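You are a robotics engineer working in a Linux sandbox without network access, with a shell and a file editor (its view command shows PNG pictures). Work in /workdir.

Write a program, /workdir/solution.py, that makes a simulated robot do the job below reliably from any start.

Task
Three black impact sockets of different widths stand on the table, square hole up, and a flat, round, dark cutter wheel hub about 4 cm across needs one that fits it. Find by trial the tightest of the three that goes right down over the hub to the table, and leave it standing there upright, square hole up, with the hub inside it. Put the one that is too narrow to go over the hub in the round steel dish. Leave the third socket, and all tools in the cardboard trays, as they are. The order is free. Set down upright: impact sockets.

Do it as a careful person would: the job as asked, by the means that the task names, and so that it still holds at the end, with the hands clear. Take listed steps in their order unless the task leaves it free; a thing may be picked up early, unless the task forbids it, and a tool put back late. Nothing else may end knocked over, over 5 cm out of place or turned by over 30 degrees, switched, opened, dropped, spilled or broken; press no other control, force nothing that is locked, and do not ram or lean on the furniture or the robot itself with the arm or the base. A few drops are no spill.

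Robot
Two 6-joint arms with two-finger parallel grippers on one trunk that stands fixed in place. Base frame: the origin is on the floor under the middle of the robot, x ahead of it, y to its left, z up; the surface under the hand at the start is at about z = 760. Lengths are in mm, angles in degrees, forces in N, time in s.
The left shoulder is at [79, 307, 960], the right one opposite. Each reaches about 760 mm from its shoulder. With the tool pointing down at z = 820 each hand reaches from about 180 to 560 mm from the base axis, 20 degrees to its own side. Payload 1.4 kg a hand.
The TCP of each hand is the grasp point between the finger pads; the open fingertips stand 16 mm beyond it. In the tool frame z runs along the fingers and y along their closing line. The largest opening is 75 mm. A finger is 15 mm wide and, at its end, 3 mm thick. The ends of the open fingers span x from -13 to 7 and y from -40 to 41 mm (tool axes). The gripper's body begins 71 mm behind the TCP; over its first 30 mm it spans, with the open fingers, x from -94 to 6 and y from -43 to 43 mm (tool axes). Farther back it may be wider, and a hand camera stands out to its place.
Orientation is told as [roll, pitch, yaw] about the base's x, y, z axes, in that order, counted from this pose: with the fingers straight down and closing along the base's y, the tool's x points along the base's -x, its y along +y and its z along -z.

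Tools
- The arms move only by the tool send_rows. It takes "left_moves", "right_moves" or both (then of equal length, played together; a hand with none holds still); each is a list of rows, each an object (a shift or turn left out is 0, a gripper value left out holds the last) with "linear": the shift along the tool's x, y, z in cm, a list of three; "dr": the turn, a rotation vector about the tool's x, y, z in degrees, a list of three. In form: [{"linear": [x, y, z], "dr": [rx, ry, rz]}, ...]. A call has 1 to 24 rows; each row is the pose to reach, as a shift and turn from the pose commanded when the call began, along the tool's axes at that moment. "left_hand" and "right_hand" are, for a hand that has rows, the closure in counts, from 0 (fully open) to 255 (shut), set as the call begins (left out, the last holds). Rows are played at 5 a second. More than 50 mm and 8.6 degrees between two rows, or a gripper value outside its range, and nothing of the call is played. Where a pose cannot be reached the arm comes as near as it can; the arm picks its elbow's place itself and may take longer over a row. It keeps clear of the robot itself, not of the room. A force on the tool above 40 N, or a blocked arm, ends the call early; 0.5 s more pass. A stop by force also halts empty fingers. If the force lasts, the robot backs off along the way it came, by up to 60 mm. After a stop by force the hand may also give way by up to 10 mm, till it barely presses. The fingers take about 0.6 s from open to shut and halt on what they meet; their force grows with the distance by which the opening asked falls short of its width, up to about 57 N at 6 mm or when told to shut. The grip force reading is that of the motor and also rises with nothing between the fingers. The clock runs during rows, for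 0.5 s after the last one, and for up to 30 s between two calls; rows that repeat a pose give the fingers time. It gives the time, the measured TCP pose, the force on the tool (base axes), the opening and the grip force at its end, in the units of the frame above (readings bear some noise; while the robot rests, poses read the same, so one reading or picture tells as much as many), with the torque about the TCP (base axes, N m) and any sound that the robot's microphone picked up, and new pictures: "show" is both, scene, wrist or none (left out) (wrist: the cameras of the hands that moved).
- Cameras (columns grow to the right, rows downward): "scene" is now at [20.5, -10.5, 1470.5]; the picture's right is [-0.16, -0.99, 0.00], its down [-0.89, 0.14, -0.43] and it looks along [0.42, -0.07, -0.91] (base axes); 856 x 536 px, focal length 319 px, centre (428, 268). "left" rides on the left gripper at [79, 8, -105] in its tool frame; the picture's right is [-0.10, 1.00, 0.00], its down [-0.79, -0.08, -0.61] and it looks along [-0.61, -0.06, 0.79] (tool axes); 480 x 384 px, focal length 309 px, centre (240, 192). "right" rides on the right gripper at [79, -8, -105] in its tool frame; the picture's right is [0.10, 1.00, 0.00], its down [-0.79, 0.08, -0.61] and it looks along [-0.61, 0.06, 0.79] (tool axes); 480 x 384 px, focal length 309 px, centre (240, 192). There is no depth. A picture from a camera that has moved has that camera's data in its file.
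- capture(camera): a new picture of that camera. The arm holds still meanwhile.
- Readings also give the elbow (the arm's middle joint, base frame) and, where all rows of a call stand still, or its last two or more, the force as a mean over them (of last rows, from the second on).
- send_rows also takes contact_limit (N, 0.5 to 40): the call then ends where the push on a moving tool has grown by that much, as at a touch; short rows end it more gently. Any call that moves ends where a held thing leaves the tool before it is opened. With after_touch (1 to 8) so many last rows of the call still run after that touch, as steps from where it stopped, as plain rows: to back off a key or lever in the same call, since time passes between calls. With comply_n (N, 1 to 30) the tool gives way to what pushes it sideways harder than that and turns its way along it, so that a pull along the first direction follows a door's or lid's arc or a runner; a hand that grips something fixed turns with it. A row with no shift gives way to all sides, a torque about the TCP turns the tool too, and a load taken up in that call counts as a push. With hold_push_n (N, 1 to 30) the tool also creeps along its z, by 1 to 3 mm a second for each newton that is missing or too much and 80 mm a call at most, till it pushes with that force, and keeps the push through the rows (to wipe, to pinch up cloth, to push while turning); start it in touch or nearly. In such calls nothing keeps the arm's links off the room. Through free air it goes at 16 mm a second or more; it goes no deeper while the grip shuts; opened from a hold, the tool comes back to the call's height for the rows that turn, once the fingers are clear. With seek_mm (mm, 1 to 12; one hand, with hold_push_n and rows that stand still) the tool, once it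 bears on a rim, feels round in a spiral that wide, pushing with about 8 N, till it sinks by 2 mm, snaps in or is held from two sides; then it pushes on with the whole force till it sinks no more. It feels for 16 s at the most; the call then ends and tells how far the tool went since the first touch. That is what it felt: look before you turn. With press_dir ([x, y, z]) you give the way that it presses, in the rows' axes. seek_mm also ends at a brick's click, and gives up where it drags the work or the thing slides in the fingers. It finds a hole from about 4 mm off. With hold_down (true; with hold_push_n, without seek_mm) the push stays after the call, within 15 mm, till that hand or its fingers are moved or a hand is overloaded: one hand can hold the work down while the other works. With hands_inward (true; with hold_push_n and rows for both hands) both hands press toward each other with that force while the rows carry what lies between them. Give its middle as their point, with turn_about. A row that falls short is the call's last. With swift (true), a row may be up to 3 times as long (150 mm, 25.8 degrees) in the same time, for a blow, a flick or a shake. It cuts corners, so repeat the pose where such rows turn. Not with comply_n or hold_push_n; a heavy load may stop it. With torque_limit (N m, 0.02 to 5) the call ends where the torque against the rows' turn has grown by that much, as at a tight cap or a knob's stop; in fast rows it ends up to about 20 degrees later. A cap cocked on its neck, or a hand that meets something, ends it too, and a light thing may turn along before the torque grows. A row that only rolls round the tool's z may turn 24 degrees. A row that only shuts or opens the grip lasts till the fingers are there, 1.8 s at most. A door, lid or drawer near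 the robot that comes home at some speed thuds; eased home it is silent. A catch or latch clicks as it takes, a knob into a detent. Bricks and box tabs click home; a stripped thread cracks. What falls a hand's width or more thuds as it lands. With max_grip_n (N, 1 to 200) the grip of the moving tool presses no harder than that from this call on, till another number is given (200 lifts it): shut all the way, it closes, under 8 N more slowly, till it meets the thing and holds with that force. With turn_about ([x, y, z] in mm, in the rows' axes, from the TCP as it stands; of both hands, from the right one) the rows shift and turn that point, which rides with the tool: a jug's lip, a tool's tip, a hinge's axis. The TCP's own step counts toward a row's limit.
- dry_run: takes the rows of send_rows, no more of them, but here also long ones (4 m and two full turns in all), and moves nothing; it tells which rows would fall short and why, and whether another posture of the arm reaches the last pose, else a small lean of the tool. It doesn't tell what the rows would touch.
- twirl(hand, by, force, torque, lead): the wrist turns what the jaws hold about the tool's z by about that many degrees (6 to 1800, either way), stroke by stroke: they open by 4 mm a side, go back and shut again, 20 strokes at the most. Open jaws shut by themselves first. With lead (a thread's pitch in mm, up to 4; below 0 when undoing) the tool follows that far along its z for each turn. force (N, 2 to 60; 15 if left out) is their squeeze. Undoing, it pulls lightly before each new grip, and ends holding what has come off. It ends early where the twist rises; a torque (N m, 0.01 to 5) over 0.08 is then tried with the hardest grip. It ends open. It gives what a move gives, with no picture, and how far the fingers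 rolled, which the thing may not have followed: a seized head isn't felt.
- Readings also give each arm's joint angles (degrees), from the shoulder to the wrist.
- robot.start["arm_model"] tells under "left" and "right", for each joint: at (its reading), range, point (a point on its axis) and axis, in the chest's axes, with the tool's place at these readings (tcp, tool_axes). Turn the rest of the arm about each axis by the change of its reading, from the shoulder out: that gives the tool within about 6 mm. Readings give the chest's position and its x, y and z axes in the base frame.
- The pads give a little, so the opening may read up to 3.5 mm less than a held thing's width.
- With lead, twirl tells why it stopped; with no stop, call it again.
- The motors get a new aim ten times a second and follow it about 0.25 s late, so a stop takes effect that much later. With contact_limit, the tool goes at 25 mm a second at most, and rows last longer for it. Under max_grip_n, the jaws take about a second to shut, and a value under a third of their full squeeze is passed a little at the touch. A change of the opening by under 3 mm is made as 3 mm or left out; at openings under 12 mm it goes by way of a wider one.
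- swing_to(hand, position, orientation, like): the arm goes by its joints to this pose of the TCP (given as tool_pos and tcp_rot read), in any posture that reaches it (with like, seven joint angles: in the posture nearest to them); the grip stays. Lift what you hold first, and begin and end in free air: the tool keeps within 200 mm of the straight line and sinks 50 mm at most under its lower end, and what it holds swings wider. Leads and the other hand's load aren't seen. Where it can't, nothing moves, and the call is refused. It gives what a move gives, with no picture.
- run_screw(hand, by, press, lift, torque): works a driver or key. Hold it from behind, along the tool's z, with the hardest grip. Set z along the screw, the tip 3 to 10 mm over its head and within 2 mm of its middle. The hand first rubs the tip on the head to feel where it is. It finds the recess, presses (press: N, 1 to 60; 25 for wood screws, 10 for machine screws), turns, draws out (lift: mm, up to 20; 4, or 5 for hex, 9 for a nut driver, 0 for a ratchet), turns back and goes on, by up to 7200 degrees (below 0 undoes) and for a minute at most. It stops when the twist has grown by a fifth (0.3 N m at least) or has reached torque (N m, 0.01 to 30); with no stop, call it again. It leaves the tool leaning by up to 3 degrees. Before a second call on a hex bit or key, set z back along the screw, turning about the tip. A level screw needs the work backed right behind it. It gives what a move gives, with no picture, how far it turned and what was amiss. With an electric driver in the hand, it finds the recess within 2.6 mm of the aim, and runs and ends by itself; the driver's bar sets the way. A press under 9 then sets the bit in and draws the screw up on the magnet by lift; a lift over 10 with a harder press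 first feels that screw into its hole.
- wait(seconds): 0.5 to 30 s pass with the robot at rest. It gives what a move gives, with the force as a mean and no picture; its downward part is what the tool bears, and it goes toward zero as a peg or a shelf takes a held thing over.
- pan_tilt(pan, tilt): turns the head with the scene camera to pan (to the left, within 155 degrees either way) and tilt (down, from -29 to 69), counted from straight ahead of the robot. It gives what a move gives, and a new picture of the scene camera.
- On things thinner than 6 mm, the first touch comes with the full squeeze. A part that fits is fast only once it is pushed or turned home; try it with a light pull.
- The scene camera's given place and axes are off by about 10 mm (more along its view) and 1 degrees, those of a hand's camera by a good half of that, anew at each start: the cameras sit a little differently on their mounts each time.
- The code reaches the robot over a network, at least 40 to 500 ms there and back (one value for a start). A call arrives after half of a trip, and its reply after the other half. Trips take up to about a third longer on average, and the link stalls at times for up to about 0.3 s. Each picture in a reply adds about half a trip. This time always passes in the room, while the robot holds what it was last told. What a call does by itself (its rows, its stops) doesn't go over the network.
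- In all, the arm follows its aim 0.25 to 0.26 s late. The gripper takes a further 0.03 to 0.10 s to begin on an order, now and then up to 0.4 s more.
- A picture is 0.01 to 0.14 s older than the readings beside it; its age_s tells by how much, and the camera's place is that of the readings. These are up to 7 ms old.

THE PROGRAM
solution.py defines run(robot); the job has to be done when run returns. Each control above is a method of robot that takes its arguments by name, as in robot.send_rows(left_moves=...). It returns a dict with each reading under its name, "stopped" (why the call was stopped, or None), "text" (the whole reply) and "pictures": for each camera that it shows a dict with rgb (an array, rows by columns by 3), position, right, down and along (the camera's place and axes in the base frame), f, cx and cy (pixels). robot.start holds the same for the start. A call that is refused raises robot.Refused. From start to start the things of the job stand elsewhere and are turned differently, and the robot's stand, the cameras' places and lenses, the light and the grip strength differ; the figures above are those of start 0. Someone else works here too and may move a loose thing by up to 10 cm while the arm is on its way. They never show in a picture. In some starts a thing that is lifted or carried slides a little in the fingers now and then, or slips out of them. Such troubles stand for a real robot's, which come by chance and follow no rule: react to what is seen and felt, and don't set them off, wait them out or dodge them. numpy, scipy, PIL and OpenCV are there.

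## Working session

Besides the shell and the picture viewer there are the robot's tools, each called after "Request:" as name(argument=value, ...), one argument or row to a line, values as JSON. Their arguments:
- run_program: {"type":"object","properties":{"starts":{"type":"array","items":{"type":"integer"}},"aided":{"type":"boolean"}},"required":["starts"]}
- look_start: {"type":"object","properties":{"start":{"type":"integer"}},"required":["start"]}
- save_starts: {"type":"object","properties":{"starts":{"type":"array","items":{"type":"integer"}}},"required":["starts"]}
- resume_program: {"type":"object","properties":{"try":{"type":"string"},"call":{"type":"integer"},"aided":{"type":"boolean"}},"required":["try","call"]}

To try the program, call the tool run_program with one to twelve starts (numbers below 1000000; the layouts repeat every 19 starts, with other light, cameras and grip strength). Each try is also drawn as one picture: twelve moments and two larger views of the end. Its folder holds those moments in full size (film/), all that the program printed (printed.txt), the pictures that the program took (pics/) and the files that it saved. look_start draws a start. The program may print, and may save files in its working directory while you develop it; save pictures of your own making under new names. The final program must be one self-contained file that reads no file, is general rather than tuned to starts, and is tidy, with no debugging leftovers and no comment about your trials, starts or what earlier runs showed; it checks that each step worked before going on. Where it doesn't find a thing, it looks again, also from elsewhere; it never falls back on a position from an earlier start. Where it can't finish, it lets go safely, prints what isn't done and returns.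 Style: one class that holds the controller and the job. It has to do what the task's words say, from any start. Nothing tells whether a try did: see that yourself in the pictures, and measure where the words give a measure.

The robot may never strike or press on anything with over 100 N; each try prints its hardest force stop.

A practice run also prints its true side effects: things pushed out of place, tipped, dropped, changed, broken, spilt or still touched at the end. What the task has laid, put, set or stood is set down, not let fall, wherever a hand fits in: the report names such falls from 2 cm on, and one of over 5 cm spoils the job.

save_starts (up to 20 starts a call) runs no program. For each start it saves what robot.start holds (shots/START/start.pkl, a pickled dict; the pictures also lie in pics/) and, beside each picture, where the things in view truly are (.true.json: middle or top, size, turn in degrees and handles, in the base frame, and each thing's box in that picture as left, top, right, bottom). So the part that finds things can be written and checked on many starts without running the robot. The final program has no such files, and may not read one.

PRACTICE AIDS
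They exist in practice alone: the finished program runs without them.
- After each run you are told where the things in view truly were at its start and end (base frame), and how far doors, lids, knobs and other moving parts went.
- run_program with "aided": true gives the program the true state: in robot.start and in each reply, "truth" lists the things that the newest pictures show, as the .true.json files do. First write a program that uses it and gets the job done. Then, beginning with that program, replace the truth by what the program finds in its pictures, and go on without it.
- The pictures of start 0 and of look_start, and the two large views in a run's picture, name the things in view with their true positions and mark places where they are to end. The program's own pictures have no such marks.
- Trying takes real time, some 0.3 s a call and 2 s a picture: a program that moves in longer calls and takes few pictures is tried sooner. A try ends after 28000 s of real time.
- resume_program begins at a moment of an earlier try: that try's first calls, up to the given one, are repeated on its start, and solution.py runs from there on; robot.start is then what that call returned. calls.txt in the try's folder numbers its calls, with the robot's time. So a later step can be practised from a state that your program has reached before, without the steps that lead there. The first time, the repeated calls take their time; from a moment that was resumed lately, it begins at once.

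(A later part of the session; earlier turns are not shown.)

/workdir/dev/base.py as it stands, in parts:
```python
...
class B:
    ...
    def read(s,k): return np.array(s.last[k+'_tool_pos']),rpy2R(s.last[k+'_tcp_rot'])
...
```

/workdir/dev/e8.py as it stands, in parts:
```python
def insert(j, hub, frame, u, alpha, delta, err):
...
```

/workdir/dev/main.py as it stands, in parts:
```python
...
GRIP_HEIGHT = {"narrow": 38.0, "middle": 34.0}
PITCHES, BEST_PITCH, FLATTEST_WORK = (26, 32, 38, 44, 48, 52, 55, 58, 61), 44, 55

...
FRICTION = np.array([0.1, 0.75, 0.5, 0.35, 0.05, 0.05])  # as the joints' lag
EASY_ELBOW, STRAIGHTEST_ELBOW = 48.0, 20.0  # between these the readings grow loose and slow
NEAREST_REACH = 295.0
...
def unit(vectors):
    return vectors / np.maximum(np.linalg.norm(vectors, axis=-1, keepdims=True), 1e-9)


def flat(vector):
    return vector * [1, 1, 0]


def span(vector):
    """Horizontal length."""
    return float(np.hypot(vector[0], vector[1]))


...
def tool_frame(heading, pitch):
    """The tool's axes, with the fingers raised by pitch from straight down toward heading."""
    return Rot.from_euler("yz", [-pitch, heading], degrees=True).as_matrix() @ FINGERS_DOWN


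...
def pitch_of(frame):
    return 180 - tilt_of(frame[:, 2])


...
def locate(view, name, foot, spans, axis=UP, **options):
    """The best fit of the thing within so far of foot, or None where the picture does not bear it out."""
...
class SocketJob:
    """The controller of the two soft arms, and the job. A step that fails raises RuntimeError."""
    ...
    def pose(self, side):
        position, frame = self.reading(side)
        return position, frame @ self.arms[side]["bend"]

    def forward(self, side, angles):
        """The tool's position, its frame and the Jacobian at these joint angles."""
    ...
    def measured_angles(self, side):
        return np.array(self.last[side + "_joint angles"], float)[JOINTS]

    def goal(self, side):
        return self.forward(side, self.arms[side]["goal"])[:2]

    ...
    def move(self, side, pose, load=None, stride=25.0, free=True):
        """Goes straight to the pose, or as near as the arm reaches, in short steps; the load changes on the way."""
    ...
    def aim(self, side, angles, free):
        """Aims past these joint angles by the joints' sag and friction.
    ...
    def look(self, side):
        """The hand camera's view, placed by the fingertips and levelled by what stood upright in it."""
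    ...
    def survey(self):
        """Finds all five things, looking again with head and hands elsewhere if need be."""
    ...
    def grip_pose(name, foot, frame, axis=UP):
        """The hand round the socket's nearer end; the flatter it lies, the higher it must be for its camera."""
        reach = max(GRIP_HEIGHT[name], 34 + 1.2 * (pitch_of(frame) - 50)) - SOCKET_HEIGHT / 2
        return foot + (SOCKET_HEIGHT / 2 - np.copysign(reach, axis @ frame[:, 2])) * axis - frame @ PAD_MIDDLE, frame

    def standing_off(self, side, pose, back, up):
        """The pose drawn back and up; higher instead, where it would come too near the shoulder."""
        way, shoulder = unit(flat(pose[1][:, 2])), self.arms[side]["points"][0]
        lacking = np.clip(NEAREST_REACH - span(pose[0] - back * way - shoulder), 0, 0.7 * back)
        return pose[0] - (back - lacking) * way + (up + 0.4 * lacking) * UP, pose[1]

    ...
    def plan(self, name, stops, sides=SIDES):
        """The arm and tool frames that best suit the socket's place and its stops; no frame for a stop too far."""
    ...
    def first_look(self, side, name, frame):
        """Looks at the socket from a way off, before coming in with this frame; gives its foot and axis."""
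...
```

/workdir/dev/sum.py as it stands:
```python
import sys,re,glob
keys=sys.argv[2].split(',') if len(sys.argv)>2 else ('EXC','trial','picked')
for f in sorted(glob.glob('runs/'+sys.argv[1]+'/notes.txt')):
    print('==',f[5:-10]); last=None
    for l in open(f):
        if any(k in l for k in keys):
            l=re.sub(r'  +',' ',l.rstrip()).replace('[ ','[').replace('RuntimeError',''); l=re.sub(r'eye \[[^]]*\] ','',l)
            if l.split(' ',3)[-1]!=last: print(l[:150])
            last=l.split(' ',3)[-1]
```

View /tmp/m.png

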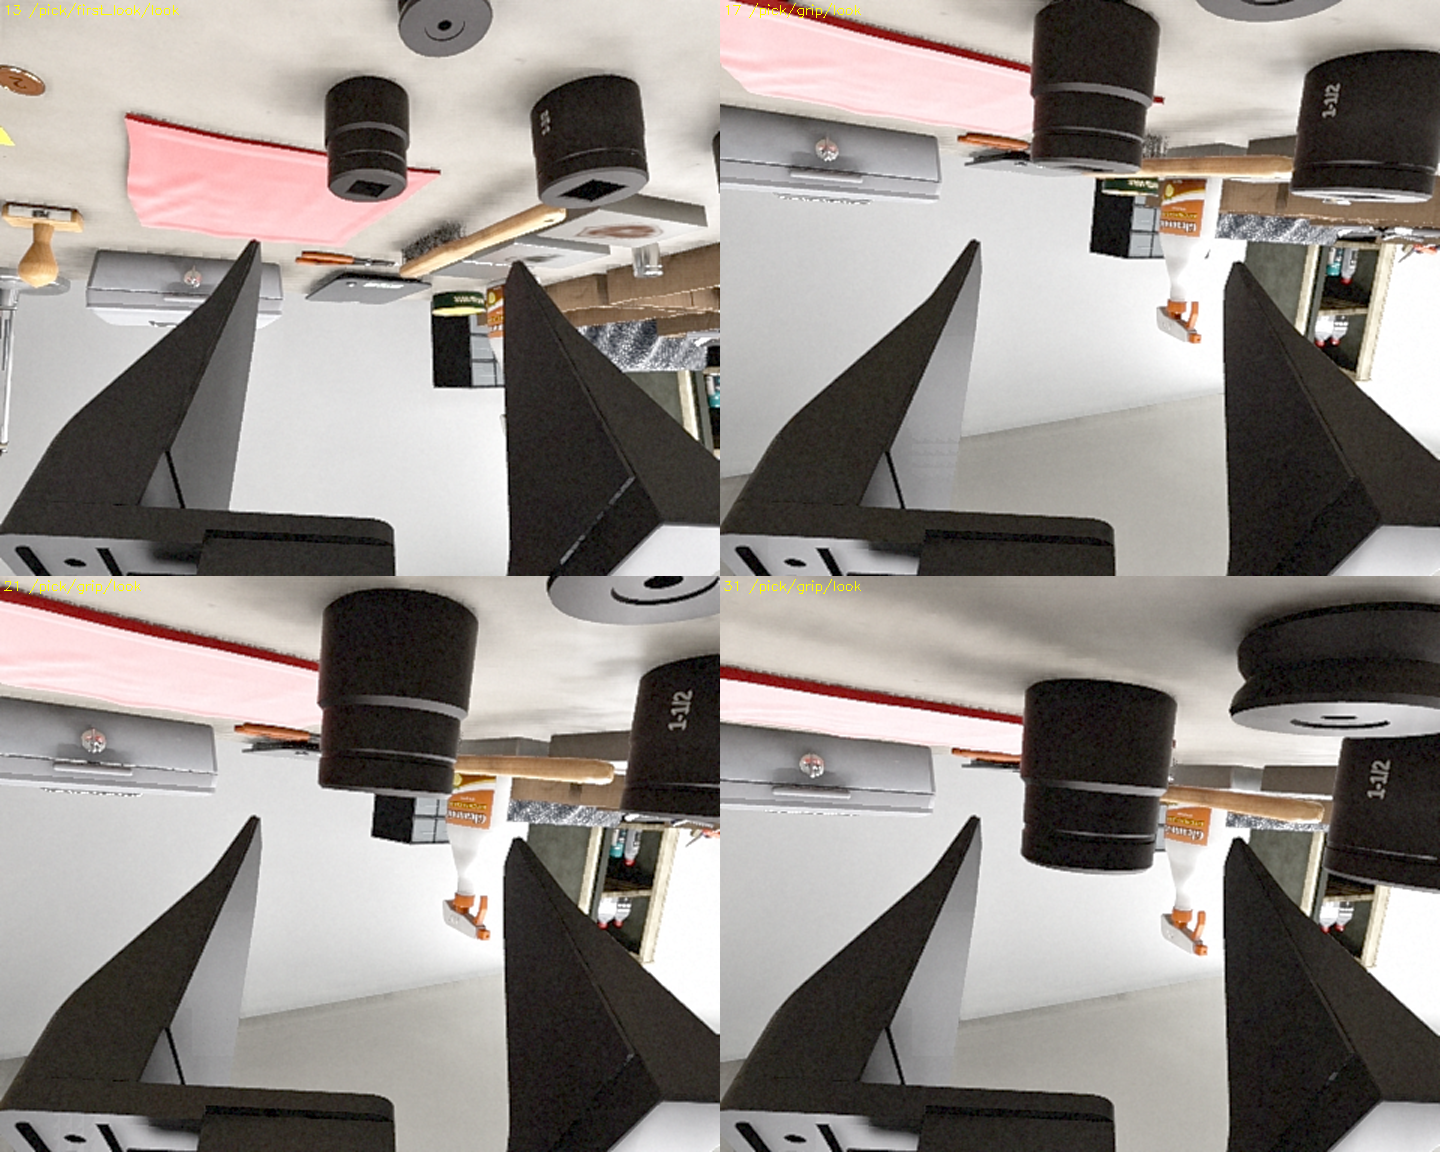

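```bash
cd /workdir; for f in dev/e9.py dev/e10.py dev/e11.py dev/e12.py; do echo "== $f"; head -c 1500 $f; done; cat dev/fake.py dev/dv.py; grep -n "" runs/026_start46/calls.txt | sed -n 25,40p | cut -c1-160
```

```text
== dev/e9.py

STRAIGHTEST_ELBOW = 5.0
def _run(self):
    self.survey()
    hub, dish = self.places["hub"], self.places["dish"]
    global STRAIGHTEST_ELBOW
    self.arms['right']['limits'][2,0] = 28
    frames = self.pick("narrow", [hub + HUB_HEIGHT * UP, dish + DISH_FLOOR[1] * UP])
    side = self.side
    arm = self.arms[side]
    arm['limits'][2,0] = 5
    p0, F = self.goal(side)
    sh = arm['points'][0]; way = unit(flat(p0 - sh))
    def at(r): return flat(sh) + r * way + 900 * UP, F
    def rep(tag):
        self.robot.capture(camera=side)
        tr = self.robot.truth['narrow']
        self.robot.say('X', tag, 'q', self.measured_angles(side)[1:4], 'goal', arm['goal'][1:4], 'r %.0f z %.0f' % (span(self.pose(side)[0] - sh), self.pose(side)[0][2]), 'read-true r %.0f z %.0f' % ((self.mouth() - tr[0]) @ way, (self.mouth() - tr[0])[2]), 'tilt', tr[1], '%.1f' % tilt_of(self.pose(side)[1] @ self.held['axis']))
    self.move(side, at(640), stride=12)
    for r in (640, 660, 675, 685, 692, 698, 702, 698, 685, 660, 640, 698, 640):
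        try: self.move(side, at(r), stride=30)
        except RuntimeError as e: self.robot.say('X', r, e)
        rep(r)
        for k in range(2):
            self.last = self.robot.wait(seconds=1.0 + 2 * k); rep('   ')
SocketJob.run = _run
== dev/e10.py

def _run(self):
    name = 'narrow' if self.robot.start['left_tool_pos'][0] * 10 % 2 < 1 else 'middle'
    out = []
    self.survey()
    name = 'narrow' if self.places['hub'][1] < -10 else 'middle'
    for h, lean in ((8, 0), (12, 3), (12, 0), (16, 0), (16, 3), (20, 0), (20, 3), (24, 0), (24, 3), (28, 0), (34, 0)):
        try:
            frames = self.pick(name, [])
            side = self.side; bias = self.arms[side]['bias']; z = TABLE + bias[2] + h
            F = self.goal(side)[1]; way = unit(flat(F[:, 2])); a = np.radians(lean); at = flat(self.mouth())
            for _ in range(4): self.move(side, self.holding_pose(at + z * UP, F, np.cos(a) * UP - np.sin(a) * way))
            self.look(side); before = self.robot.truth[name]
        except RuntimeError as e:
            out.append(str(e)[:22]); self.survey(); continue
        self.held = None; self.fingers(side, 0); self.rest(side); self.survey(); after = self.robot.truth[name]
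        out.append('h%d t%d -> d%d t%d' % (before[0][2] - 760, before[1], span(after[0] - before[0]), after[1]))
        if after[1] > 10: break
    print(name, '; '.join(out))
SocketJob.run = _run
== dev/e11.py
# does a socket pivot in a light grip?
def _job(self):
    tap = self.robot
    self.survey()
    GRIP_HEIGHT["narrow"] = 48.0
    self.pick("narrow", [])
    side = self.side; frame0 = self.goal(side)[1]; h = heading_of(frame0); base = self.mouth()
    self.gripping = lambda: self.last[side + "_gripper_width"] > 30
    rows = [{"linear": [0, 0, 0], "dr": [0, 0, 0]}] * 8
    self.lift(base[2] + 14)
    def tilt():
        tap.capture(camera=side); return tap.truth['narrow']
    for F in (30, 16, 11, 8, 6, 4, 3, 2):
        self.take(side, tap.send_rows(**{side + "_moves": rows, side + "_hand": 255, "max_grip_n": F}))
        p = self.goal(side)[0]; out = [F, self.last[side + "_grasp_force"], self.last[side + "_gripper_width"]]
        try:
            for pitch in (44, 24, 44):
                self.move(side, (p, tool_frame(h, pitch))); t = tilt(); out += [t[0][2], t[1]]
        except RuntimeError as e:
            print(out, e); return
        print(out)
SocketJob.run = _job
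== dev/e12.py
# tips the upright socket TIPS times with the turn primitive, then runs the job
_run = SocketJob.run
def _job(self):
    tap = self.robot; self.survey()
    name, tips = CASE
    real = self.first_look
    def fake(side, name, frame):
        foot, axis = real(side, name, frame)
        return (foot + 56 * axis, -axis) if axis[2] > .9 else (foot, axis)
    self.side = "right"
    side, fr = self.plan_tip(name, self.places[name], UP)[1:]
    foot, axis = real(side, name, fr)
    self.grip(name, foot, axis, fr)
    spot = self.places["hub"] + [0, -110 if side == "right" else 130, 0]
    away = spot - self.arms[side]["points"][0]
    frame = tool_frame(np.degrees(np.arctan2(away[1], away[0])) + tips * 120, -36)
    self.skim(self.joint_way(side, (spot + self.arms[side]["bias"] + 60 * UP, frame), 8), 30)
    self.put_down()
    for k in range(3):
        tap.wait(seconds=1.0); tap.capture(camera="scene"); tap.say("lying", tap.truth[name])
    _run(self)
SocketJob.run = _job
ROUNDS = 8
CASE = ("narrow", 1)
import sys; sys.path.insert(0,'/workdir/dev')
from dv import *; import main as M
class Fake:
    Refused=KeyError
    def __init__(s,run='023_start48'): s.start=pickle.load(open('/workdir/runs/%s/log.pkl'%run,'rb'))[0][1]
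def job(): return M.SocketJob(Fake())
import pickle,numpy as np,sys,cv2,glob
sys.path.insert(0,'/workdir/dev')
from PIL import Image
np.set_printoptions(suppress=True,linewidth=200,precision=2)
NAMES={'narrow':'loose impact','middle':'large impact','wide':'giant impact','hub':'cutter wheel','dish':'steel parts'}
H={'narrow':56,'middle':56,'wide':84,'hub':14,'dish':42}
def truth(r,n):
    for o in r.get('truth') or []:
        if o['name'].startswith(NAMES[n]) and 'centre' in o: return np.array(o['centre'])-[0,0,H[n]/2],o
    return None,None
def draw(pic,fits,k=3,box=None,gamma=.6):
    a=(255*(np.array(pic['rgb'])/255.)**gamma).astype('uint8')
    if box is None:
        P=np.vstack([f['outline'] for f in fits]); c=((P.min(0)+P.max(0))/2).astype(int); h=int(200/k)
        x0=int(np.clip(c[0]-h,0,a.shape[1]-2*h));y0=int(np.clip(c[1]-h,0,a.shape[0]-2*h)); box=(x0,y0,x0+2*h,y0+2*h)
    a=cv2.resize(a[box[1]:box[3],box[0]:box[2]],None,fx=k,fy=k,interpolation=cv2.INTER_CUBIC)
    for f in fits:
        z,px,n,sh,res,ag,seen,w=f['dbg']
        for p,g,s in zip(px,ag,seen):
            q=((p-box[:2]+.5)*k-.5)
            cv2.circle(a,(int(round(q[0])),int(round(q[1]))),1,(0,255,0) if g else (255,0,0) if s else (0,100,255),-1)
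    return a
def sheet(ims,cols,out='/tmp/m.png',labels=None):
    h=max(i.shape[0] for i in ims);w=max(i.shape[1] for i in ims)
    W=np.zeros((h*((len(ims)+cols-1)//cols),w*cols,3),'uint8')
    for j,i in enumerate(ims):
        i=i.copy()
        if labels: cv2.putText(i,labels[j],(3,14),0,.45,(255,255,0),1)
        W[j//cols*h:j//cols*h+i.shape[0],j%cols*w:j%cols*w+i.shape[1]]=i
    Image.fromarray(W).save(out)
25:25 24.5 s swing_to
26:26 25.4 s swing_to
27:27 26.2 s swing_to
28:28 27.0 s swing_to
29:29 27.9 s swing_to
30:30 28.7 s swing_to
31:31 29.5 s swing_to
32:32 30.3 s swing_to
33:33 31.1 s swing_to
34:34 32.2 s pan_tilt
35:35 36.5 s swing_to
36:36 37.4 s swing_to
37:37 38.2 s swing_to
38:38 39.1 s swing_to
39:39 40.0 s swing_to
40:40 40.9 s swing_to
```

```bash
cd /workdir; cat > dev/e13.py <<'E'

def _job(self):
    self.survey()
    side, frames = self.plan("narrow", [])
    foot, axis = self.first_look(side, "narrow", frames[0])
    arm = self.arms[side]
    frame = self.plan("narrow", [], [side])[1][0]
    for st in ((75, 48), (40, 35)):
        self.move(side, self.standing_off(side, self.grip_pose("narrow", foot, frame), *st), stride=45)
    z0 = self.goal(side)[0][2]; sh = arm['points'][0]
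    arm['limits'][2, 0] = 3
    for q3 in (50, 45, 40, 36, 32, 29, 26, 23, 20, 16, 12, 8, 16, 24, 32, 40, 50):
        a = arm['goal'].copy(); d = q3 - a[2]; a[2] = q3; a[1] -= d / 2; a[3] -= d / 2
        for _ in range(5):
            p, F, J = self.forward(side, a); e = (p[2] - z0) / 500 * 57.3; a[1] += e; a[3] -= e
        self.aim(side, a, False)
        self.last = self.robot.wait(seconds=2.0)
        view = self.look(side)
        f = locate(view, "narrow", foot, (30, 30, 20))
        p, F = self.pose(side); way = unit(flat(p - sh))
        if f: print('q3', q3, 'meas', self.measured_angles(side)[1:4], 'r %.0f z %.0f pitch %.1f' % (span(p - sh), p[2], pitch_of(F)), 'gap %.1f dz %.1f' % ((f['foot'] - p) @ way, (p - f['foot'])[2]), 'eye h %.0f' % (view['eye'] - f['foot'])[2], 'ax %.1f' % (f['axis'] @ way * 57.3), 'sup %.2f' % f['support'])
        else: print('q3', q3, 'none')
SocketJob.run = _job
E
(cat dev/main.py dev/wrap.py dev/e13.py; echo "ORIG='026_start46'") > solution.py
```

```text
(no output)
```

Request:
resume_program(
  try="026_start46",
  call=34,
  aided=true,
)

```text
start 46: the program ran to its end; ended at 164 s after 84 calls; force stops 0; side effects: none; picture: runs/028_start46/film.png
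truly, at the start (base frame, mm): large impact socket middle [690.0, 70.0, 788.0], turned -90.0 degrees; cutter wheel hub middle [650.0, -50.0, 767.0], turned -90.0 degrees; loose impact socket middle [710.0, -150.0, 788.0], turned -90.0 degrees; dish top [660.0, -300.0, 774.0], turned -90.0 degrees; giant impact socket middle [650.0, 220.0, 802.0], turned -90.0 degrees; steel parts dish middle [660.0, -300.0, 781.0], turned -90.0 degrees
truly, at the end (base frame, mm): large impact socket middle [690.0, 70.0, 788.0], turned -90.0 degrees; cutter wheel hub middle [650.0, -50.0, 767.0], turned -90.0 degrees; loose impact socket middle [732.0, -54.0, 788.0], turned -91.0 degrees; giant impact socket middle [650.0, 220.0, 802.0], turned -90.0 degrees; microfibre cloth middle [912.0, -82.0, 763.0], its own corners [[798.0, 36.0, 763.0], [793.0, -189.0, 763.0], [1019.0, -195.0, 763.0], [1024.0, 29.0, 764.0]], 100% lying open; steel parts dish middle [660.0, -300.0, 781.0], turned -90.0 degrees; lot ticket middle [830.0, -330.0, 760.0], turned -90.0 degrees; wire brush middle [900.0, 120.0, 780.0], turned 0.0 degrees; steel bench block middle [820.0, 250.0, 771.0], turned -90.0 degrees; rubber stamp middle [1010.0, -280.0, 799.0], turned -90.0 degrees; machinist riser block middle [930.0, 250.0, 771.0], turned -90.0 degrees; pliers handle middle [1079.0, 51.0, 764.0], turned to 1.2 degrees (shut 0.0, open 32.0); small snap ring pliers middle [1096.0, 61.0, 764.0], turned -90.0 degrees
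truly, parts that move: pliers handle turns from 0 (shut) to 32 (open) degrees: 1.2 at the start, 1.2 to 1.2 on the way, 1.2 at the end; cash box key turns from 0 (shut) to 90 (open) degrees: 0 at the start, 0 to 0 on the way, 0 at the end
q3 50 meas [68.2 49.3  5.2] r 689 z 831 pitch 61.1 gap 38.5 dz 86.1 eye h 65 ax 0.2 sup 0.77
q3 45 meas [70.6 45.6  6.8] r 693 z 826 pitch 60.8 gap 34.6 dz 80.5 eye h 60 ax 0.4 sup 0.91
q3 40 meas [73.2 40.1  9.3] r 700 z 829 pitch 61.2 gap 28.9 dz 83.3 eye h 62 ax 0.4 sup 0.78
q3 36 meas [75.3 35.6 11.6] r 705 z 830 pitch 61.3 gap 25.7 dz 83.8 eye h 62 ax 0.4 sup 0.75
q3 32 meas [77.4 31.6 13.9] r 707 z 828 pitch 60.9 gap 25.8 dz 81.6 eye h 61 ax 0.8 sup 0.79
q3 29 meas [79.1 29.1 15.2] r 707 z 821 pitch 60.4 gap 29.1 dz 74.5 eye h 55 ax 0.1 sup 0.93
q3 26 meas [80.9 26.5 16.9] r 706 z 815 pitch 59.6 gap 32.8 dz 68.3 eye h 50 ax 0.6 sup 0.90
q3 23 meas [84.0 22.6 19.0] r 705 z 801 pitch 58.4 gap 41.8 dz 53.5 eye h 38 ax 0.1 sup 0.90
q3 20 meas [84.6 21.6 19.5] r 705 z 799 pitch 58.2 gap 43.6 dz 51.6 eye h 37 ax -0.1 sup 0.86
q3 16 meas [86.1 18.1 21.2] r 706 z 801 pitch 58.5 gap 42.8 dz 54.1 eye h 39 ax 0.1 sup 0.90
q3 12 meas [86.0 18.2 21.1] r 706 z 802 pitch 58.6 gap 43.1 dz 54.9 eye h 39 ax 0.2 sup 0.92
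q3 8 meas [85.9 18.3 21.1] r 706 z 803 pitch 58.6 gap 43.0 dz 55.6 eye h 40 ax 0.2 sup 0.95
q3 16 meas [83.9 18.5 20.4] r 713 z 828 pitch 61.1 gap 36.5 dz 80.4 eye h 59 ax 0.1 sup 0.89
q3 24 meas [78.6 26.9 15.9] r 713 z 842 pitch 62.5 gap 29.0 dz 95.9 eye h 72 ax 0.9 sup 0.82
q3 32 meas [74.7 34.6 11.6] r 710 z 846 pitch 63.0 gap 24.2 dz 101.3 eye h 76 ax -0.2 sup 0.74
q3 40 meas [71.8 42.2  7.8] r 700 z 834 pitch 62.1 gap 29.1 dz 91.3 eye h 68 ax 0.7 sup 0.77
q3 50 meas [68.1 51.9  3.2] r 684 z 820 pitch 60.6 gap 44.1 dz 74.3 eye h 54 ax 0.6 sup 0.93
```

```bash
cd /workdir; cat dev/moved.py; python dev/moved.py 2>&1 | tail -40
```

```text
import sys; sys.path.insert(0,'/workdir/dev')
from dv import *
for run in sorted(glob.glob('runs/'+sys.argv[1])):
    try: L=pickle.load(open(run+'/log.pkl','rb'))
    except Exception: continue
    for n in NAMES:
        p0=None; touched=False
        for i,(t,r) in enumerate(L):
            p,o=truth(r,n)
            if p is not None:
                if p0 is None: p0=p
                elif np.linalg.norm(p-p0)>30:
                    print(run[5:],n,i,p0[:2],p[:2],'d %.0f'%np.linalg.norm(p-p0),'r %.0f -> %.0f'%tuple(min(np.hypot(q[0]-60,q[1]-s) for s in(300,-300)) for q in(p0,p))); break
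                elif np.linalg.norm(p-p0)>2.5: break
Traceback (most recent call last):
  File "/workdir/dev/moved.py", line 3, in <module>
    for run in sorted(glob.glob('runs/'+sys.argv[1])):
                                        ~~~~~~~~^^^
IndexError: list index out of range
```

```bash
cd /workdir; python dev/moved.py '0*' 2>&1 | tail -40; ls -d runs/0* | wc -l; python - <<'E'
import glob,json,numpy as np,sys
sys.path.insert(0,'dev')
seen={}
for d in sorted(glob.glob('shots/*'),key=lambda s:int(s.split('/')[1])):
    k=int(d.split('/')[1])
    if k%19 in seen: continue
    f=glob.glob(d+'/**/*scene*.true.json',recursive=True)
    if not f: continue
    T=json.load(open(f[0])); T=T if isinstance(T,list) else T.get('things',T)
    P={o['name'].split()[0]:o.get('centre') for o in T if o['name'].split()[0] in('loose','large','cutter') and 'centre' in o}
    seen[k%19]=1
    print(k,{n:(p[:2],[round(float(np.hypot(p[0]-60,p[1]-s))) for s in (300,-300)]) for n,p in P.items()})
E
```

```text
003_start0 middle 35 [490.  70.] [506. 115.] d 48 r 488 -> 483
005_start2 middle 2 [690. 170.] [689. 237.] d 67 r 643 -> 632
007_start8 narrow 8 [ 710. -150.] [ 640. -129.] d 73 r 667 -> 605
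010_start6 narrow 8 [610.  50.] [556.  76.] d 60 r 604 -> 544
010_start9 middle 91 [490. 270.] [442. 304.] d 59 r 431 -> 382
014_start6 narrow 19 [610.  50.] [558.  19.] d 61 r 604 -> 572
015_start13 narrow 20 [560.   0.] [567.  31.] d 32 r 583 -> 574
015_start15 narrow 19 [660. -50.] [683.  -1.] d 54 r 650 -> 691
017_start15 narrow 20 [660. -50.] [598. -75.] d 67 r 650 -> 583
017_start8 narrow 19 [ 710. -150.] [ 668. -154.] d 42 r 667 -> 625
022_start11 narrow 18 [ 560. -150.] [ 523. -171.] d 43 r 522 -> 481
022_start3 middle 17 [540. 220.] [567. 265.] d 52 r 487 -> 508
022_start7 narrow 18 [ 560. -150.] [ 563. -107.] d 43 r 522 -> 539
023_start47 narrow 19 [510.  50.] [507.  93.] d 43 r 515 -> 493
025_start48 narrow 37 [ 560. -150.] [ 562. -151.] d 31 r 522 -> 524
026_start46 narrow 21 [ 710. -150.] [ 717. -119.] d 32 r 667 -> 681
027_start46 narrow 1 [ 710. -150.] [732. -54.] d 98 r 667 -> 716
028_start46 narrow 1 [ 710. -150.] [732. -54.] d 98 r 667 -> 716
84
0 {'large': ([490.0, 70.0], [488, 567]), 'cutter': ([450.0, -50.0], [524, 463]), 'loose': ([510.0, -150.0], [636, 474])}
1 {'large': ([490.0, 70.0], [488, 567]), 'cutter': ([450.0, -50.0], [524, 463]), 'loose': ([510.0, -150.0], [636, 474])}
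2 {'large': ([690.0, 170.0], [643, 786]), 'cutter': ([650.0, 50.0], [641, 686]), 'loose': ([710.0, -50.0], [738, 696])}
3 {'large': ([540.0, 220.0], [487, 708]), 'cutter': ([500.0, 100.0], [483, 595]), 'loose': ([560.0, 0.0], [583, 583])}
4 {'large': ([540.0, 120.0], [513, 638]), 'cutter': ([500.0, 0.0], [533, 533]), 'loose': ([560.0, -100.0], [640, 539])}
5 {'large': ([490.0, 120.0], [466, 601]), 'cutter': ([450.0, 0.0], [492, 492]), 'loose': ([510.0, -100.0], [602, 492])}
6 {'large': ([590.0, 270.0], [531, 778]), 'cutter': ([550.0, 150.0], [512, 665]), 'loose': ([610.0, 50.0], [604, 652])}
7 {'large': ([540.0, 70.0], [532, 606]), 'cutter': ([500.0, -50.0], [562, 506]), 'loose': ([560.0, -150.0], [673, 522])}
8 {'large': ([690.0, 70.0], [671, 731]), 'cutter': ([650.0, -50.0], [686, 641]), 'loose': ([710.0, -150.0], [791, 667])}
9 {'large': ([490.0, 270.0], [431, 714]), 'cutter': ([450.0, 150.0], [418, 595]), 'loose': ([510.0, 50.0], [515, 570])}
10 {'large': ([540.0, 70.0], [532, 606]), 'cutter': ([500.0, -50.0], [562, 506]), 'loose': ([560.0, -150.0], [673, 522])}
11 {'large': ([540.0, 70.0], [532, 606]), 'cutter': ([500.0, -50.0], [562, 506]), 'loose': ([560.0, -150.0], [673, 522])}
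12 {'large': ([540.0, 120.0], [513, 638]), 'cutter': ([500.0, 0.0], [533, 533]), 'loose': ([560.0, -100.0], [640, 539])}
13 {'large': ([540.0, 220.0], [487, 708]), 'cutter': ([500.0, 100.0], [483, 595]), 'loose': ([560.0, 0.0], [583, 583])}
14 {'large': ([540.0, 120.0], [513, 638]), 'cutter': ([500.0, 0.0], [533, 533]), 'loose': ([560.0, -100.0], [640, 539])}
15 {'large': ([640.0, 170.0], [594, 747]), 'cutter': ([600.0, 50.0], [595, 644]), 'loose': ([660.0, -50.0], [695, 650])}
16 {'large': ([540.0, 170.0], [497, 672]), 'cutter': ([500.0, 50.0], [506, 562]), 'loose': ([560.0, -50.0], [610, 559])}
17 {'large': ([540.0, 70.0], [532, 606]), 'cutter': ([500.0, -50.0], [562, 506]), 'loose': ([560.0, -150.0], [673, 522])}
18 {'large': ([490.0, 120.0], [466, 601]), 'cutter': ([450.0, 0.0], [492, 492]), 'loose': ([510.0, -100.0], [602, 492])}
```

```bash
cd /workdir; cat > dev/e14.py <<'E'

def _job(self):
    self.survey()
    self.arms['right']['limits'][2, 0] = 31
    side, frames = self.plan("narrow", [])
    foot, axis = self.first_look(side, "narrow", frames[0])
    arm = self.arms[side]
    frame = tool_frame(15, 66)
    for st in ((85, 48), (60, 35)):
        self.move(side, self.standing_off(side, self.grip_pose("narrow", foot, frame), *st), stride=45)
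    sh = arm['points'][0]
    for up in (30, 20, 12, 6, 2, -2, -6, -10, -14, -18, -22):
        self.move(side, self.standing_off(side, self.grip_pose("narrow", foot, frame), 60, up), free=up > 5)
        view = self.look(side)
        f = locate(view, "narrow", foot, (10, 10, 20))
        p, F = self.pose(side); way = unit(flat(p - sh))
        if f: print('up', up, 'r %.0f z %.0f pitch %.1f' % (span(p - sh), p[2], pitch_of(F)), 'gap %.1f dz %.1f' % ((f['foot'] - p) @ way, (p - f['foot'])[2]), 'eye h %.0f' % (view['eye'] - f['foot'])[2], 'F', self.last[side + '_contact_force'], 'sup %.2f' % f['support'])
        else: print(up, 'none', p, self.last[side + '_contact_force'])
SocketJob.run = _job
E
(cat dev/main.py dev/wrap.py dev/e14.py; echo "ORIG='026_start46'") > solution.py
```

```text
(no output)
```

Request:
resume_program(
  try="026_start46",
  call=34,
  aided=true,
)

```text
start 46: the program ran to its end; ended at 75 s after 50 calls; force stops 0; side effects: none; picture: runs/029_start46/film.png
truly, at the start (base frame, mm): large impact socket middle [690.0, 70.0, 788.0], turned -90.0 degrees; cutter wheel hub middle [650.0, -50.0, 767.0], turned -90.0 degrees; loose impact socket middle [710.0, -150.0, 788.0], turned -90.0 degrees; dish top [660.0, -300.0, 774.0], turned -90.0 degrees; giant impact socket middle [650.0, 220.0, 802.0], turned -90.0 degrees; steel parts dish middle [660.0, -300.0, 781.0], turned -90.0 degrees
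truly, at the end (base frame, mm): large impact socket middle [690.0, 70.0, 788.0], turned -90.0 degrees; cutter wheel hub middle [650.0, -50.0, 767.0], turned -90.0 degrees; loose impact socket middle [732.0, -54.0, 788.0], turned -91.0 degrees; giant impact socket middle [650.0, 220.0, 802.0], turned -90.0 degrees; coin middle [780.0, -240.0, 761.0], turned -90.0 degrees; steel parts dish middle [660.0, -300.0, 781.0], turned -90.0 degrees; microfibre cloth middle [912.0, -82.0, 763.0], its own corners [[798.0, 36.0, 763.0], [793.0, -189.0, 763.0], [1019.0, -195.0, 763.0], [1024.0, 29.0, 764.0]], 100% lying open; lot ticket middle [830.0, -330.0, 760.0], turned -90.0 degrees; wire brush middle [900.0, 120.0, 780.0], turned 0.0 degrees; steel bench block middle [820.0, 250.0, 771.0], turned -90.0 degrees; rubber stamp middle [1010.0, -280.0, 799.0], turned -90.0 degrees; machinist riser block middle [930.0, 250.0, 771.0], turned -90.0 degrees; pliers handle middle [1079.0, 51.0, 764.0], turned to 1.2 degrees (shut 0.0, open 32.0); small snap ring pliers middle [1096.0, 61.0, 764.0], turned -90.0 degrees
truly, parts that move: pliers handle turns from 0 (shut) to 32 (open) degrees: 1.2 at the start, 1.2 to 1.2 on the way, 1.2 at the end
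up 30 r 664 z 832 pitch 66.1 gap 61.3 dz 86.4 eye h 55 F [-1.6, -0.6, 2.1] sup 0.97
up 20 r 663 z 818 pitch 65.7 gap 62.6 dz 72.7 eye h 42 F [-0.9, -0.2, 1.6] sup 0.84
up 12 r 662 z 809 pitch 65.4 gap 63.2 dz 63.9 eye h 34 F [-2.1, -0.6, 1.7] sup 0.85
up 6 r 664 z 807 pitch 66.4 gap 61.0 dz 61.9 eye h 30 F [-0.4, 0.6, 1.3] sup 0.82
up 2 r 663 z 801 pitch 65.7 gap 62.6 dz 55.7 eye h 25 F [-5.5, -2.5, 2.3] sup 0.86
up -2 r 662 z 794 pitch 65.1 gap 63.9 dz 48.9 eye h 19 F [-5.7, -2.0, 2.2] sup 0.84
up -6 r 662 z 791 pitch 65.2 gap 63.9 dz 45.7 eye h 16 F [-5.2, -2.6, 1.1] sup 0.85
up -10 r 662 z 788 pitch 65.1 gap 63.9 dz 42.3 eye h 13 F [-4.0, -1.0, 1.6] sup 0.81
up -14 r 662 z 787 pitch 65.2 gap 63.8 dz 41.6 eye h 12 F [-6.3, -2.2, 4.1] sup 0.79
up -18 r 662 z 787 pitch 65.2 gap 63.8 dz 41.6 eye h 12 F [-9.2, -3.1, 6.5] sup 0.81
up -22 r 662 z 786 pitch 65.2 gap 63.6 dz 41.6 eye h 12 F [-11.1, -4.6, 8.6] sup 0.82
```

```bash
cd /workdir; cp dev/main.py dev/main_v5.py; python - <<'E'
s=open('dev/main.py').read()
s=s.replace("(26, 32, 38, 44, 48, 52, 55, 58, 61), 44, 55","(26, 32, 38, 44, 48, 52, 55, 58, 61, 64, 67), 44, 55")
s=s.replace("EASY_ELBOW, STRAIGHTEST_ELBOW = 48.0, 20.0  # between these the readings grow loose and slow","EASY_ELBOW, STRAIGHTEST_ELBOW = 48.0, 32.0  # between these the readings grow loose and slow")
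open('dev/main.py','w').write(s)
E
(cat dev/main.py dev/wrap.py; echo "ORIG='026_start46'; ROUNDS=8") > solution.py
```

```text
(no output)
```

Request:
resume_program(
  try="026_start46",
  call=34,
  aided=true,
)

```text
start 46: the program ran to its end; ended at 338 s after 351 calls; force stops 0; side effects: none; picture: runs/030_start46/film.png
truly, at the start (base frame, mm): large impact socket middle [690.0, 70.0, 788.0], turned -90.0 degrees; cutter wheel hub middle [650.0, -50.0, 767.0], turned -90.0 degrees; loose impact socket middle [710.0, -150.0, 788.0], turned -90.0 degrees; dish top [660.0, -300.0, 774.0], turned -90.0 degrees; giant impact socket middle [650.0, 220.0, 802.0], turned -90.0 degrees; steel parts dish middle [660.0, -300.0, 781.0], turned -90.0 degrees
truly, at the end (base frame, mm): large impact socket middle [658.0, -47.0, 788.0], turned -96.0 degrees; cutter wheel hub middle [658.0, -47.0, 767.0], turned -93.0 degrees; loose impact socket middle [663.0, -300.0, 802.0], turned -122.0 degrees; dish top [660.0, -300.0, 774.0], turned -90.0 degrees; giant impact socket middle [650.0, 220.0, 802.0], turned -90.0 degrees; steel flat bar middle [600.0, -620.0, 764.0], turned -90.0 degrees; steel parts dish middle [660.0, -300.0, 781.0], turned -90.0 degrees
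truly, parts that move: pliers handle turns from 0 (shut) to 32 (open) degrees: 1.2 at the start, 0.8 to 1.2 on the way, 1.2 at the end; cash box key turns from 0 (shut) to 90 (open) degrees: 0 at the start, 0 to 0 on the way, 0 at the end; vice jaw slides from 0 (shut) to 80 (open) mm: 0 at the start, 0 to 0 on the way, 0 at the end; vice screw bar turns from 0 (shut) to 200 (open) degrees: 0 at the start, 0 to 0 on the way, 0 at the end
Starting over: the socket left the fingers
Done: the narrowest socket stands in the dish, the next one over the hub.
```

```bash
cd /workdir; python dev/sum.py '030*' 'first,plan,EXC,locate,gripped,stood,trial' | head -50 | cut -c1-200
```

```text
== 030_start46
 4 37.8 plan right pitch 67 [20, None, None]
 13 48.4 locate narrow d [-4.4 -6.6 -19.1] ax [1.5 4.8 57.1] sup 1.00 m 0.93 n 87 true [732.0 -54.0 760.0]
 13 48.4 first right narrow axis [0.0 0.0 100.0] bias [-0.3 6.3 -12.7] true [732.0 -54.0 760.0] 0
 13 48.4 plan right pitch 67 [30, None, None]
 18 53.2 locate narrow d [2.9 -6.5 -4.6] ax [5.2 3.9 56.9] sup 0.83 m 0.58 n 69 true [732.0 -54.0 760.0]
 22 56.4 locate narrow d [4.1 1.4 -0.1] ax [0.2 0.5 57.3] sup 0.77 m 0.63 n 72 true [732.0 -54.0 760.0]
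 26 60.1 locate narrow d [2.1 2.0 2.6] ax [0.1 0.1 57.3] sup 0.87 m 0.72 n 79 true [732.0 -54.0 760.0]
 31 65.5 locate narrow d [4.8 1.1 -0.4] ax [0.1 0.2 57.3] sup 0.97 m 0.72 n 87 true [732.0 -54.0 760.0]
 34 69.2 locate narrow d [0.9 0.1 -0.3] ax [0.2 0.2 57.3] sup 0.94 m 0.73 n 85 true [732.0 -54.0 760.0]
 37 72.9 locate narrow d [0.2 0.1 -0.2] ax [0.2 0.3 57.3] sup 0.97 m 0.72 n 88 true [732.0 -54.0 760.0]
 40 76.6 locate narrow d [1.3 -0.8 -0.6] ax [0.3 0.3 57.3] sup 0.97 m 0.71 n 87 true [732.0 -54.0 760.0]
 43 80.3 locate narrow d [0.4 -0.8 0.5] ax [0.1 0.2 57.3] sup 0.98 m 0.68 n 88 true [732.0 -54.0 760.0]
 46 84.1 locate narrow d [-0.0 -0.6 -0.0] ax [0.1 0.2 57.3] sup 0.97 m 0.70 n 87 true [732.0 -54.0 760.0]
 49 87.8 locate narrow d [-0.6 -1.0 0.1] ax [0.1 0.3 57.3] sup 0.91 m 0.71 n 83 true [732.0 -54.0 760.0]
 54 94.4 gripped right head 30 axis [-94.1 -0.2 -33.8] w 44.5 q3 32
 83 116.5 locate narrow d [-1.6 -1.1 -6.7] ax [-2.5 1.2 57.2] sup 0.68 m 0.48 n 56 true [639.0 -130.0 761.0]
 83 116.5 locate narrow d [-7.9 -2.9 -7.5] ax [-2.6 1.2 57.2] sup 0.68 m 0.47 n 56 true [639.0 -130.0 761.0]
 83 116.5 locate narrow d [4.7 0.7 -7.2] ax [-2.5 1.2 57.2] sup 0.68 m 0.48 n 56 true [639.0 -130.0 761.0]
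 83 116.5 locate narrow d [-14.0 -4.7 -9.3] ax [-2.6 1.1 57.2] sup 0.67 m 0.47 n 55 true [639.0 -130.0 761.0]
 83 116.5 locate narrow d [9.9 2.8 -8.8] ax [1.4 -0.0 57.3] sup 0.80 m 0.63 n 66 true [639.0 -130.0 761.0]
 87 121.2 stood True aim [649.4 -132.0 742.9] true {'middle': ([690.0, 70.0, 760.0], 0), 'narrow': ([639.0, -130.0, 760.0], 0)}
100 132.2 plan right pitch 52 [16, 23, 0]
108 141.2 locate narrow d [-7.9 1.8 4.3] ax [0.1 -0.2 57.3] sup 1.00 m 0.93 n 88 true [639.0 -130.0 760.0]
108 141.2 first right narrow axis [0.0 -0.0 100.0] bias [-0.7 3.3 -12.8] true [639.0 -130.0 760.0] 0
108 141.2 plan right pitch 48 [16, 23, 0]
112 144.6 locate narrow d [1.5 -1.8 -0.8] ax [0.5 0.7 57.3] sup 1.00 m 0.91 n 89 true [639.0 -130.0 760.0]
115 146.8 locate narrow d [1.1 -2.2 0.8] ax [-0.3 -0.1 57.3] sup 0.96 m 0.83 n 85 true [639.0 -130.0 760.0]
118 149.1 locate narrow d [1.5 -3.4 0.6] ax [-0.1 -0.2 57.3] sup 0.90 m 0.77 n 81 true [639.0 -130.0 760.0]
121 151.2 locate narrow d [0.3 -0.1 0.2] ax [-0.1 -0.4 57.3] sup 0.87 m 0.69 n 78 true [639.0 -130.0 760.0]
126 156.2 gripped right head 16 axis [-75.2 -0.5 -65.9] w 44.5 q3 68
163 181.8 trial False [8.6 2.9 15.4] true [655.0 -49.0 774.0] 1 hub [659.0 -47.0 760.0]
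198 209.7 stood True aim [670.4 -298.0 761.9] true {'middle': ([690.0, 70.0, 760.0], 0), 'narrow': ([663.0, -300.0, 774.0], 0)}
207 217.4 plan left pitch 55 [-20, None]
216 227.2 locate middle d [6.2 -7.8 3.4] ax [-1.0 1.2 57.3] sup 1.00 m 0.91 n 83 true [690.0 70.0 760.0]
216 227.2 first left middle axis [-0.0 0.0 100.0] bias [4.2 -5.3 0.3] true [690.0 70.0 760.0] 0
216 227.2 plan left pitch 55 [-20, None]
220 230.8 locate middle d [-3.6 -4.1 4.8] ax [0.2 1.1 57.3] sup 0.99 m 0.85 n 84 true [690.0 70.0 760.0]
223 233.0 locate middle d [-1.9 -1.1 1.0] ax [-0.3 -0.0 57.3] sup 0.98 m 0.80 n 83 true [690.0 70.0 760.0]
226 235.2 locate middle d [-0.8 -1.3 1.0] ax [-0.2 0.2 57.3] sup 0.96 m 0.82 n 82 true [690.0 70.0 760.0]
229 237.3 locate middle d [-0.7 -0.6 0.2] ax [0.3 -0.0 57.3] sup 0.96 m 0.74 n 82 true [690.0 70.0 760.0]
235 242.8 gripped left head -20 axis [-81.9 -0.1 -57.3] w 56.6 q3 56
244 251.8 EXC /set_aside/carry/skim/move/swing ('the socket left the fingers')
253 259.6 plan right pitch 55 [29, 23]
262 269.1 locate middle d [-4.1 7.7 -0.2] ax [0.8 -0.2 57.3] sup 1.00 m 0.93 n 83 true [634.0 27.0 760.0]
262 269.1 first right middle axis [-0.0 0.0 100.0] bias [1.6 3.9 -10.5] true [634.0 27.0 760.0] 0
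262 269.1 plan right pitch 55 [29, 23]
266 272.6 locate middle d [3.5 -1.7 -2.5] ax [-0.8 0.2 57.3] sup 0.96 m 0.82 n 82 true [634.0 27.0 760.0]
269 274.9 locate middle d [2.0 -2.3 0.8] ax [0.1 -0.0 57.3] sup 0.92 m 0.75 n 78 true [634.0 27.0 760.0]
272 277.2 locate middle d [1.8 -2.1 0.4] ax [-0.0 0.0 57.3] sup 0.79 m 0.59 n 67 true [634.0 27.0 760.0]
```

```bash
cd /workdir; python dev/sum.py '023_start14' 'EXC,survey,trial,stood,gripped' | head -12 | cut -c1-220;  python dev/sum.py '023_start46' 'EXC,trial,stood' | head -8 | cut -c1-220; python dev/sum.py '023_start49' 'EXC,trial,stood' | head -8 | cut -c1-220; for r in 023_start14 023_start46 023_start49; do echo $r; grep -n pan_tilt runs/$r/calls.txt | head -6; done
```

```text
== 023_start14
 9 9.9 survey {'dish': [10.0, 22.0, 0.0], 'wide': [25.0, 17.0, 0.0], 'middle': [18.0, 15.0, 0.0], 'narrow': [13.0, 17.0, 0.0], 'hub': [15.0, 17.0, 0.0
 47 54.4 EXC /try_on_hub/over_hub/move/swing ('the socket left the fingers')
 57 65.6 survey {'dish': [10.0, 22.0, 0.0], 'wide': [24.0, 17.0, 0.0], 'middle': [18.0, 15.0, 0.0], 'narrow': [20.0, 16.0, 0.0], 'hub': [16.0, 16.0, 0
 66 77.4 EXC /pick ('the narrow socket is not where it was')
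 74 87.2 survey {'dish': [10.0, 22.0, 0.0], 'wide': [24.0, 17.0, 0.0], 'middle': [18.0, 15.0, 0.0], 'narrow': [20.0, 16.0, 0.0], 'hub': [15.0, 16.0, 0
 84 100.3 EXC /pick ('the narrow socket is not where it was')
 93 111.2 survey {'dish': [10.0, 22.0, 0.0], 'wide': [24.0, 17.0, 0.0], 'middle': [18.0, 15.0, 0.0], 'narrow': [20.0, 16.0, 0.0], 'hub': [15.0, 17.0, 
103 124.5 EXC /pick ('the narrow socket is not where it was')
110 133.3 survey {'dish': [10.0, 22.0, 0.0], 'wide': [24.0, 17.0, 0.0], 'middle': [18.0, 15.0, 0.0], 'narrow': [20.0, 16.0, 0.0], 'hub': [16.0, 16.0, 
119 145.0 EXC /pick ('the narrow socket is not where it was')
127 154.8 survey {'dish': [10.0, 22.0, 0.0], 'wide': [24.0, 17.0, 0.0], 'middle': [18.0, 15.0, 0.0], 'narrow': [20.0, 16.0, 0.0], 'hub': [15.0, 16.0, 
== 023_start46
 67 55.6 trial False [7.8 3.0 15.2] true [656.0 -48.0 774.0] 2 hub [660.0 -47.0 760.0]
 96 79.6 stood True aim [665.3 -299.8 760.1] true {'middle': ([690.0, 70.0, 760.0], 0), 'narrow': ([657.0, -301.0, 774.0], 0)}
160 135.0 stood True aim [638.6 18.1 766.3] true {'middle': ([637.0, 28.0, 760.0], 0), 'narrow': ([657.0, -301.0, 774.0], 0)}
212 182.4 EXC /try_on_hub/over_hub/move/swing ('the socket left the fingers')
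224 197.5 EXC /survey ('not found: hub, middle')
== 023_start49
 62 51.0 trial False [8.8 4.3 13.6] true [506.0 -47.0 774.0] 3 hub [513.0 -45.0 760.0]
 89 73.0 stood True aim [513.8 -299.4 764.5] true {'middle': ([540.0, 70.0, 760.0], 0), 'narrow': ([507.0, -299.0, 774.0], 0)}
126 107.5 EXC /try_on_hub/find_hub/carry/lift/move/swing ('the socket left the fingers')
177 153.3 EXC /try_on_hub/over_hub/move/swing ('the socket left the fingers')
190 169.7 EXC /survey ('not found: hub, middle')
023_start14
9:9 9.9 s pan_tilt
57:57 65.6 s pan_tilt
74:74 87.2 s pan_tilt
93:93 111.2 s pan_tilt
110:110 133.3 s pan_tilt
127:127 154.8 s pan_tilt
023_start46
9:9 8.5 s pan_tilt
104:104 86.6 s pan_tilt
169:169 143.1 s pan_tilt
220:220 189.7 s pan_tilt
223:223 194.4 s pan_tilt
224:224 197.5 s pan_tilt
023_start49
9:9 8.0 s pan_tilt
96:96 79.4 s pan_tilt
135:135 115.6 s pan_tilt
186:186 161.5 s pan_tilt
189:189 166.4 s pan_tilt
190:190 169.7 s pan_tilt
```

```bash
cd /workdir; (cat dev/main.py dev/wrap.py; echo "ORIG='023_start14'; ROUNDS=10") > solution.py
```

```text
(no output)
```

Request:
resume_program(
  try="023_start14",
  call=57,
  aided=true,
)

```text
start 14: the program ran to its end; ended at 663 s after 522 calls; force stops 0; side effects: none; picture: runs/031_start14/film.png
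truly, at the start (base frame, mm): large impact socket middle [540.0, 120.0, 788.0], turned -90.0 degrees; cutter wheel hub middle [500.0, 0.0, 767.0], turned -90.0 degrees; loose impact socket middle [560.0, -100.0, 788.0], turned -90.0 degrees; dish top [510.0, -250.0, 774.0], turned -90.0 degrees; giant impact socket middle [500.0, 270.0, 802.0], turned -90.0 degrees; steel parts dish middle [510.0, -250.0, 781.0], turned -90.0 degrees; coin middle [630.0, -190.0, 761.0], turned -90.0 degrees; lot ticket middle [680.0, -280.0, 760.0], turned -90.0 degrees; steel flat bar middle [450.0, -570.0, 764.0], turned -90.0 degrees
truly, at the end (base frame, mm): large impact socket middle [501.0, -10.0, 788.0], turned -85.0 degrees; cutter wheel hub middle [502.0, -9.0, 767.0], turned -88.0 degrees; loose impact socket middle [508.0, -245.0, 802.0], turned 117.0 degrees; dish top [508.0, -248.0, 774.0], turned -95.0 degrees; giant impact socket middle [500.0, 270.0, 802.0], turned -90.0 degrees; steel flat bar middle [450.0, -570.0, 764.0], turned -90.0 degrees; steel parts dish middle [508.0, -248.0, 781.0], turned -95.0 degrees; vice jaw middle [375.0, -760.0, 830.0], slid to 0.0 (shut 0.0, open 80.0); vice screw bar middle [301.0, -760.0, 806.0], turned to 0.0 degrees (shut 0.0, open 200.0); oily rag middle [669.0, -533.0, 761.0], its own corners [[551.0, -413.0, 761.0], [550.0, -651.0, 761.0], [783.0, -656.0, 761.0], [790.0, -416.0, 761.0]], 100% lying open
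truly, parts that move: vice jaw slides from 0 (shut) to 80 (open) mm: 0 at the start, 0 to 0 on the way, 0 at the end; vice screw bar turns from 0 (shut) to 200 (open) degrees: 0 at the start, 0 to 0 on the way, 0 at the end; pliers handle turns from 0 (shut) to 32 (open) degrees: 1.2 at the start, 0.8 to 1.2 on the way, 1.2 at the end; cash box key turns from 0 (shut) to 90 (open) degrees: 0 at the start, 0 to 0 on the way, 0 at the end; oil sprayer trigger turns from 0 (shut) to 20 (open) degrees: -0 at the start, -0 to -0 on the way, -0 at the end
Starting over: the socket left the fingers
Starting over: the socket left the fingers
Starting over: the socket left the fingers
Done: the narrowest socket stands in the dish, the next one over the hub.
```

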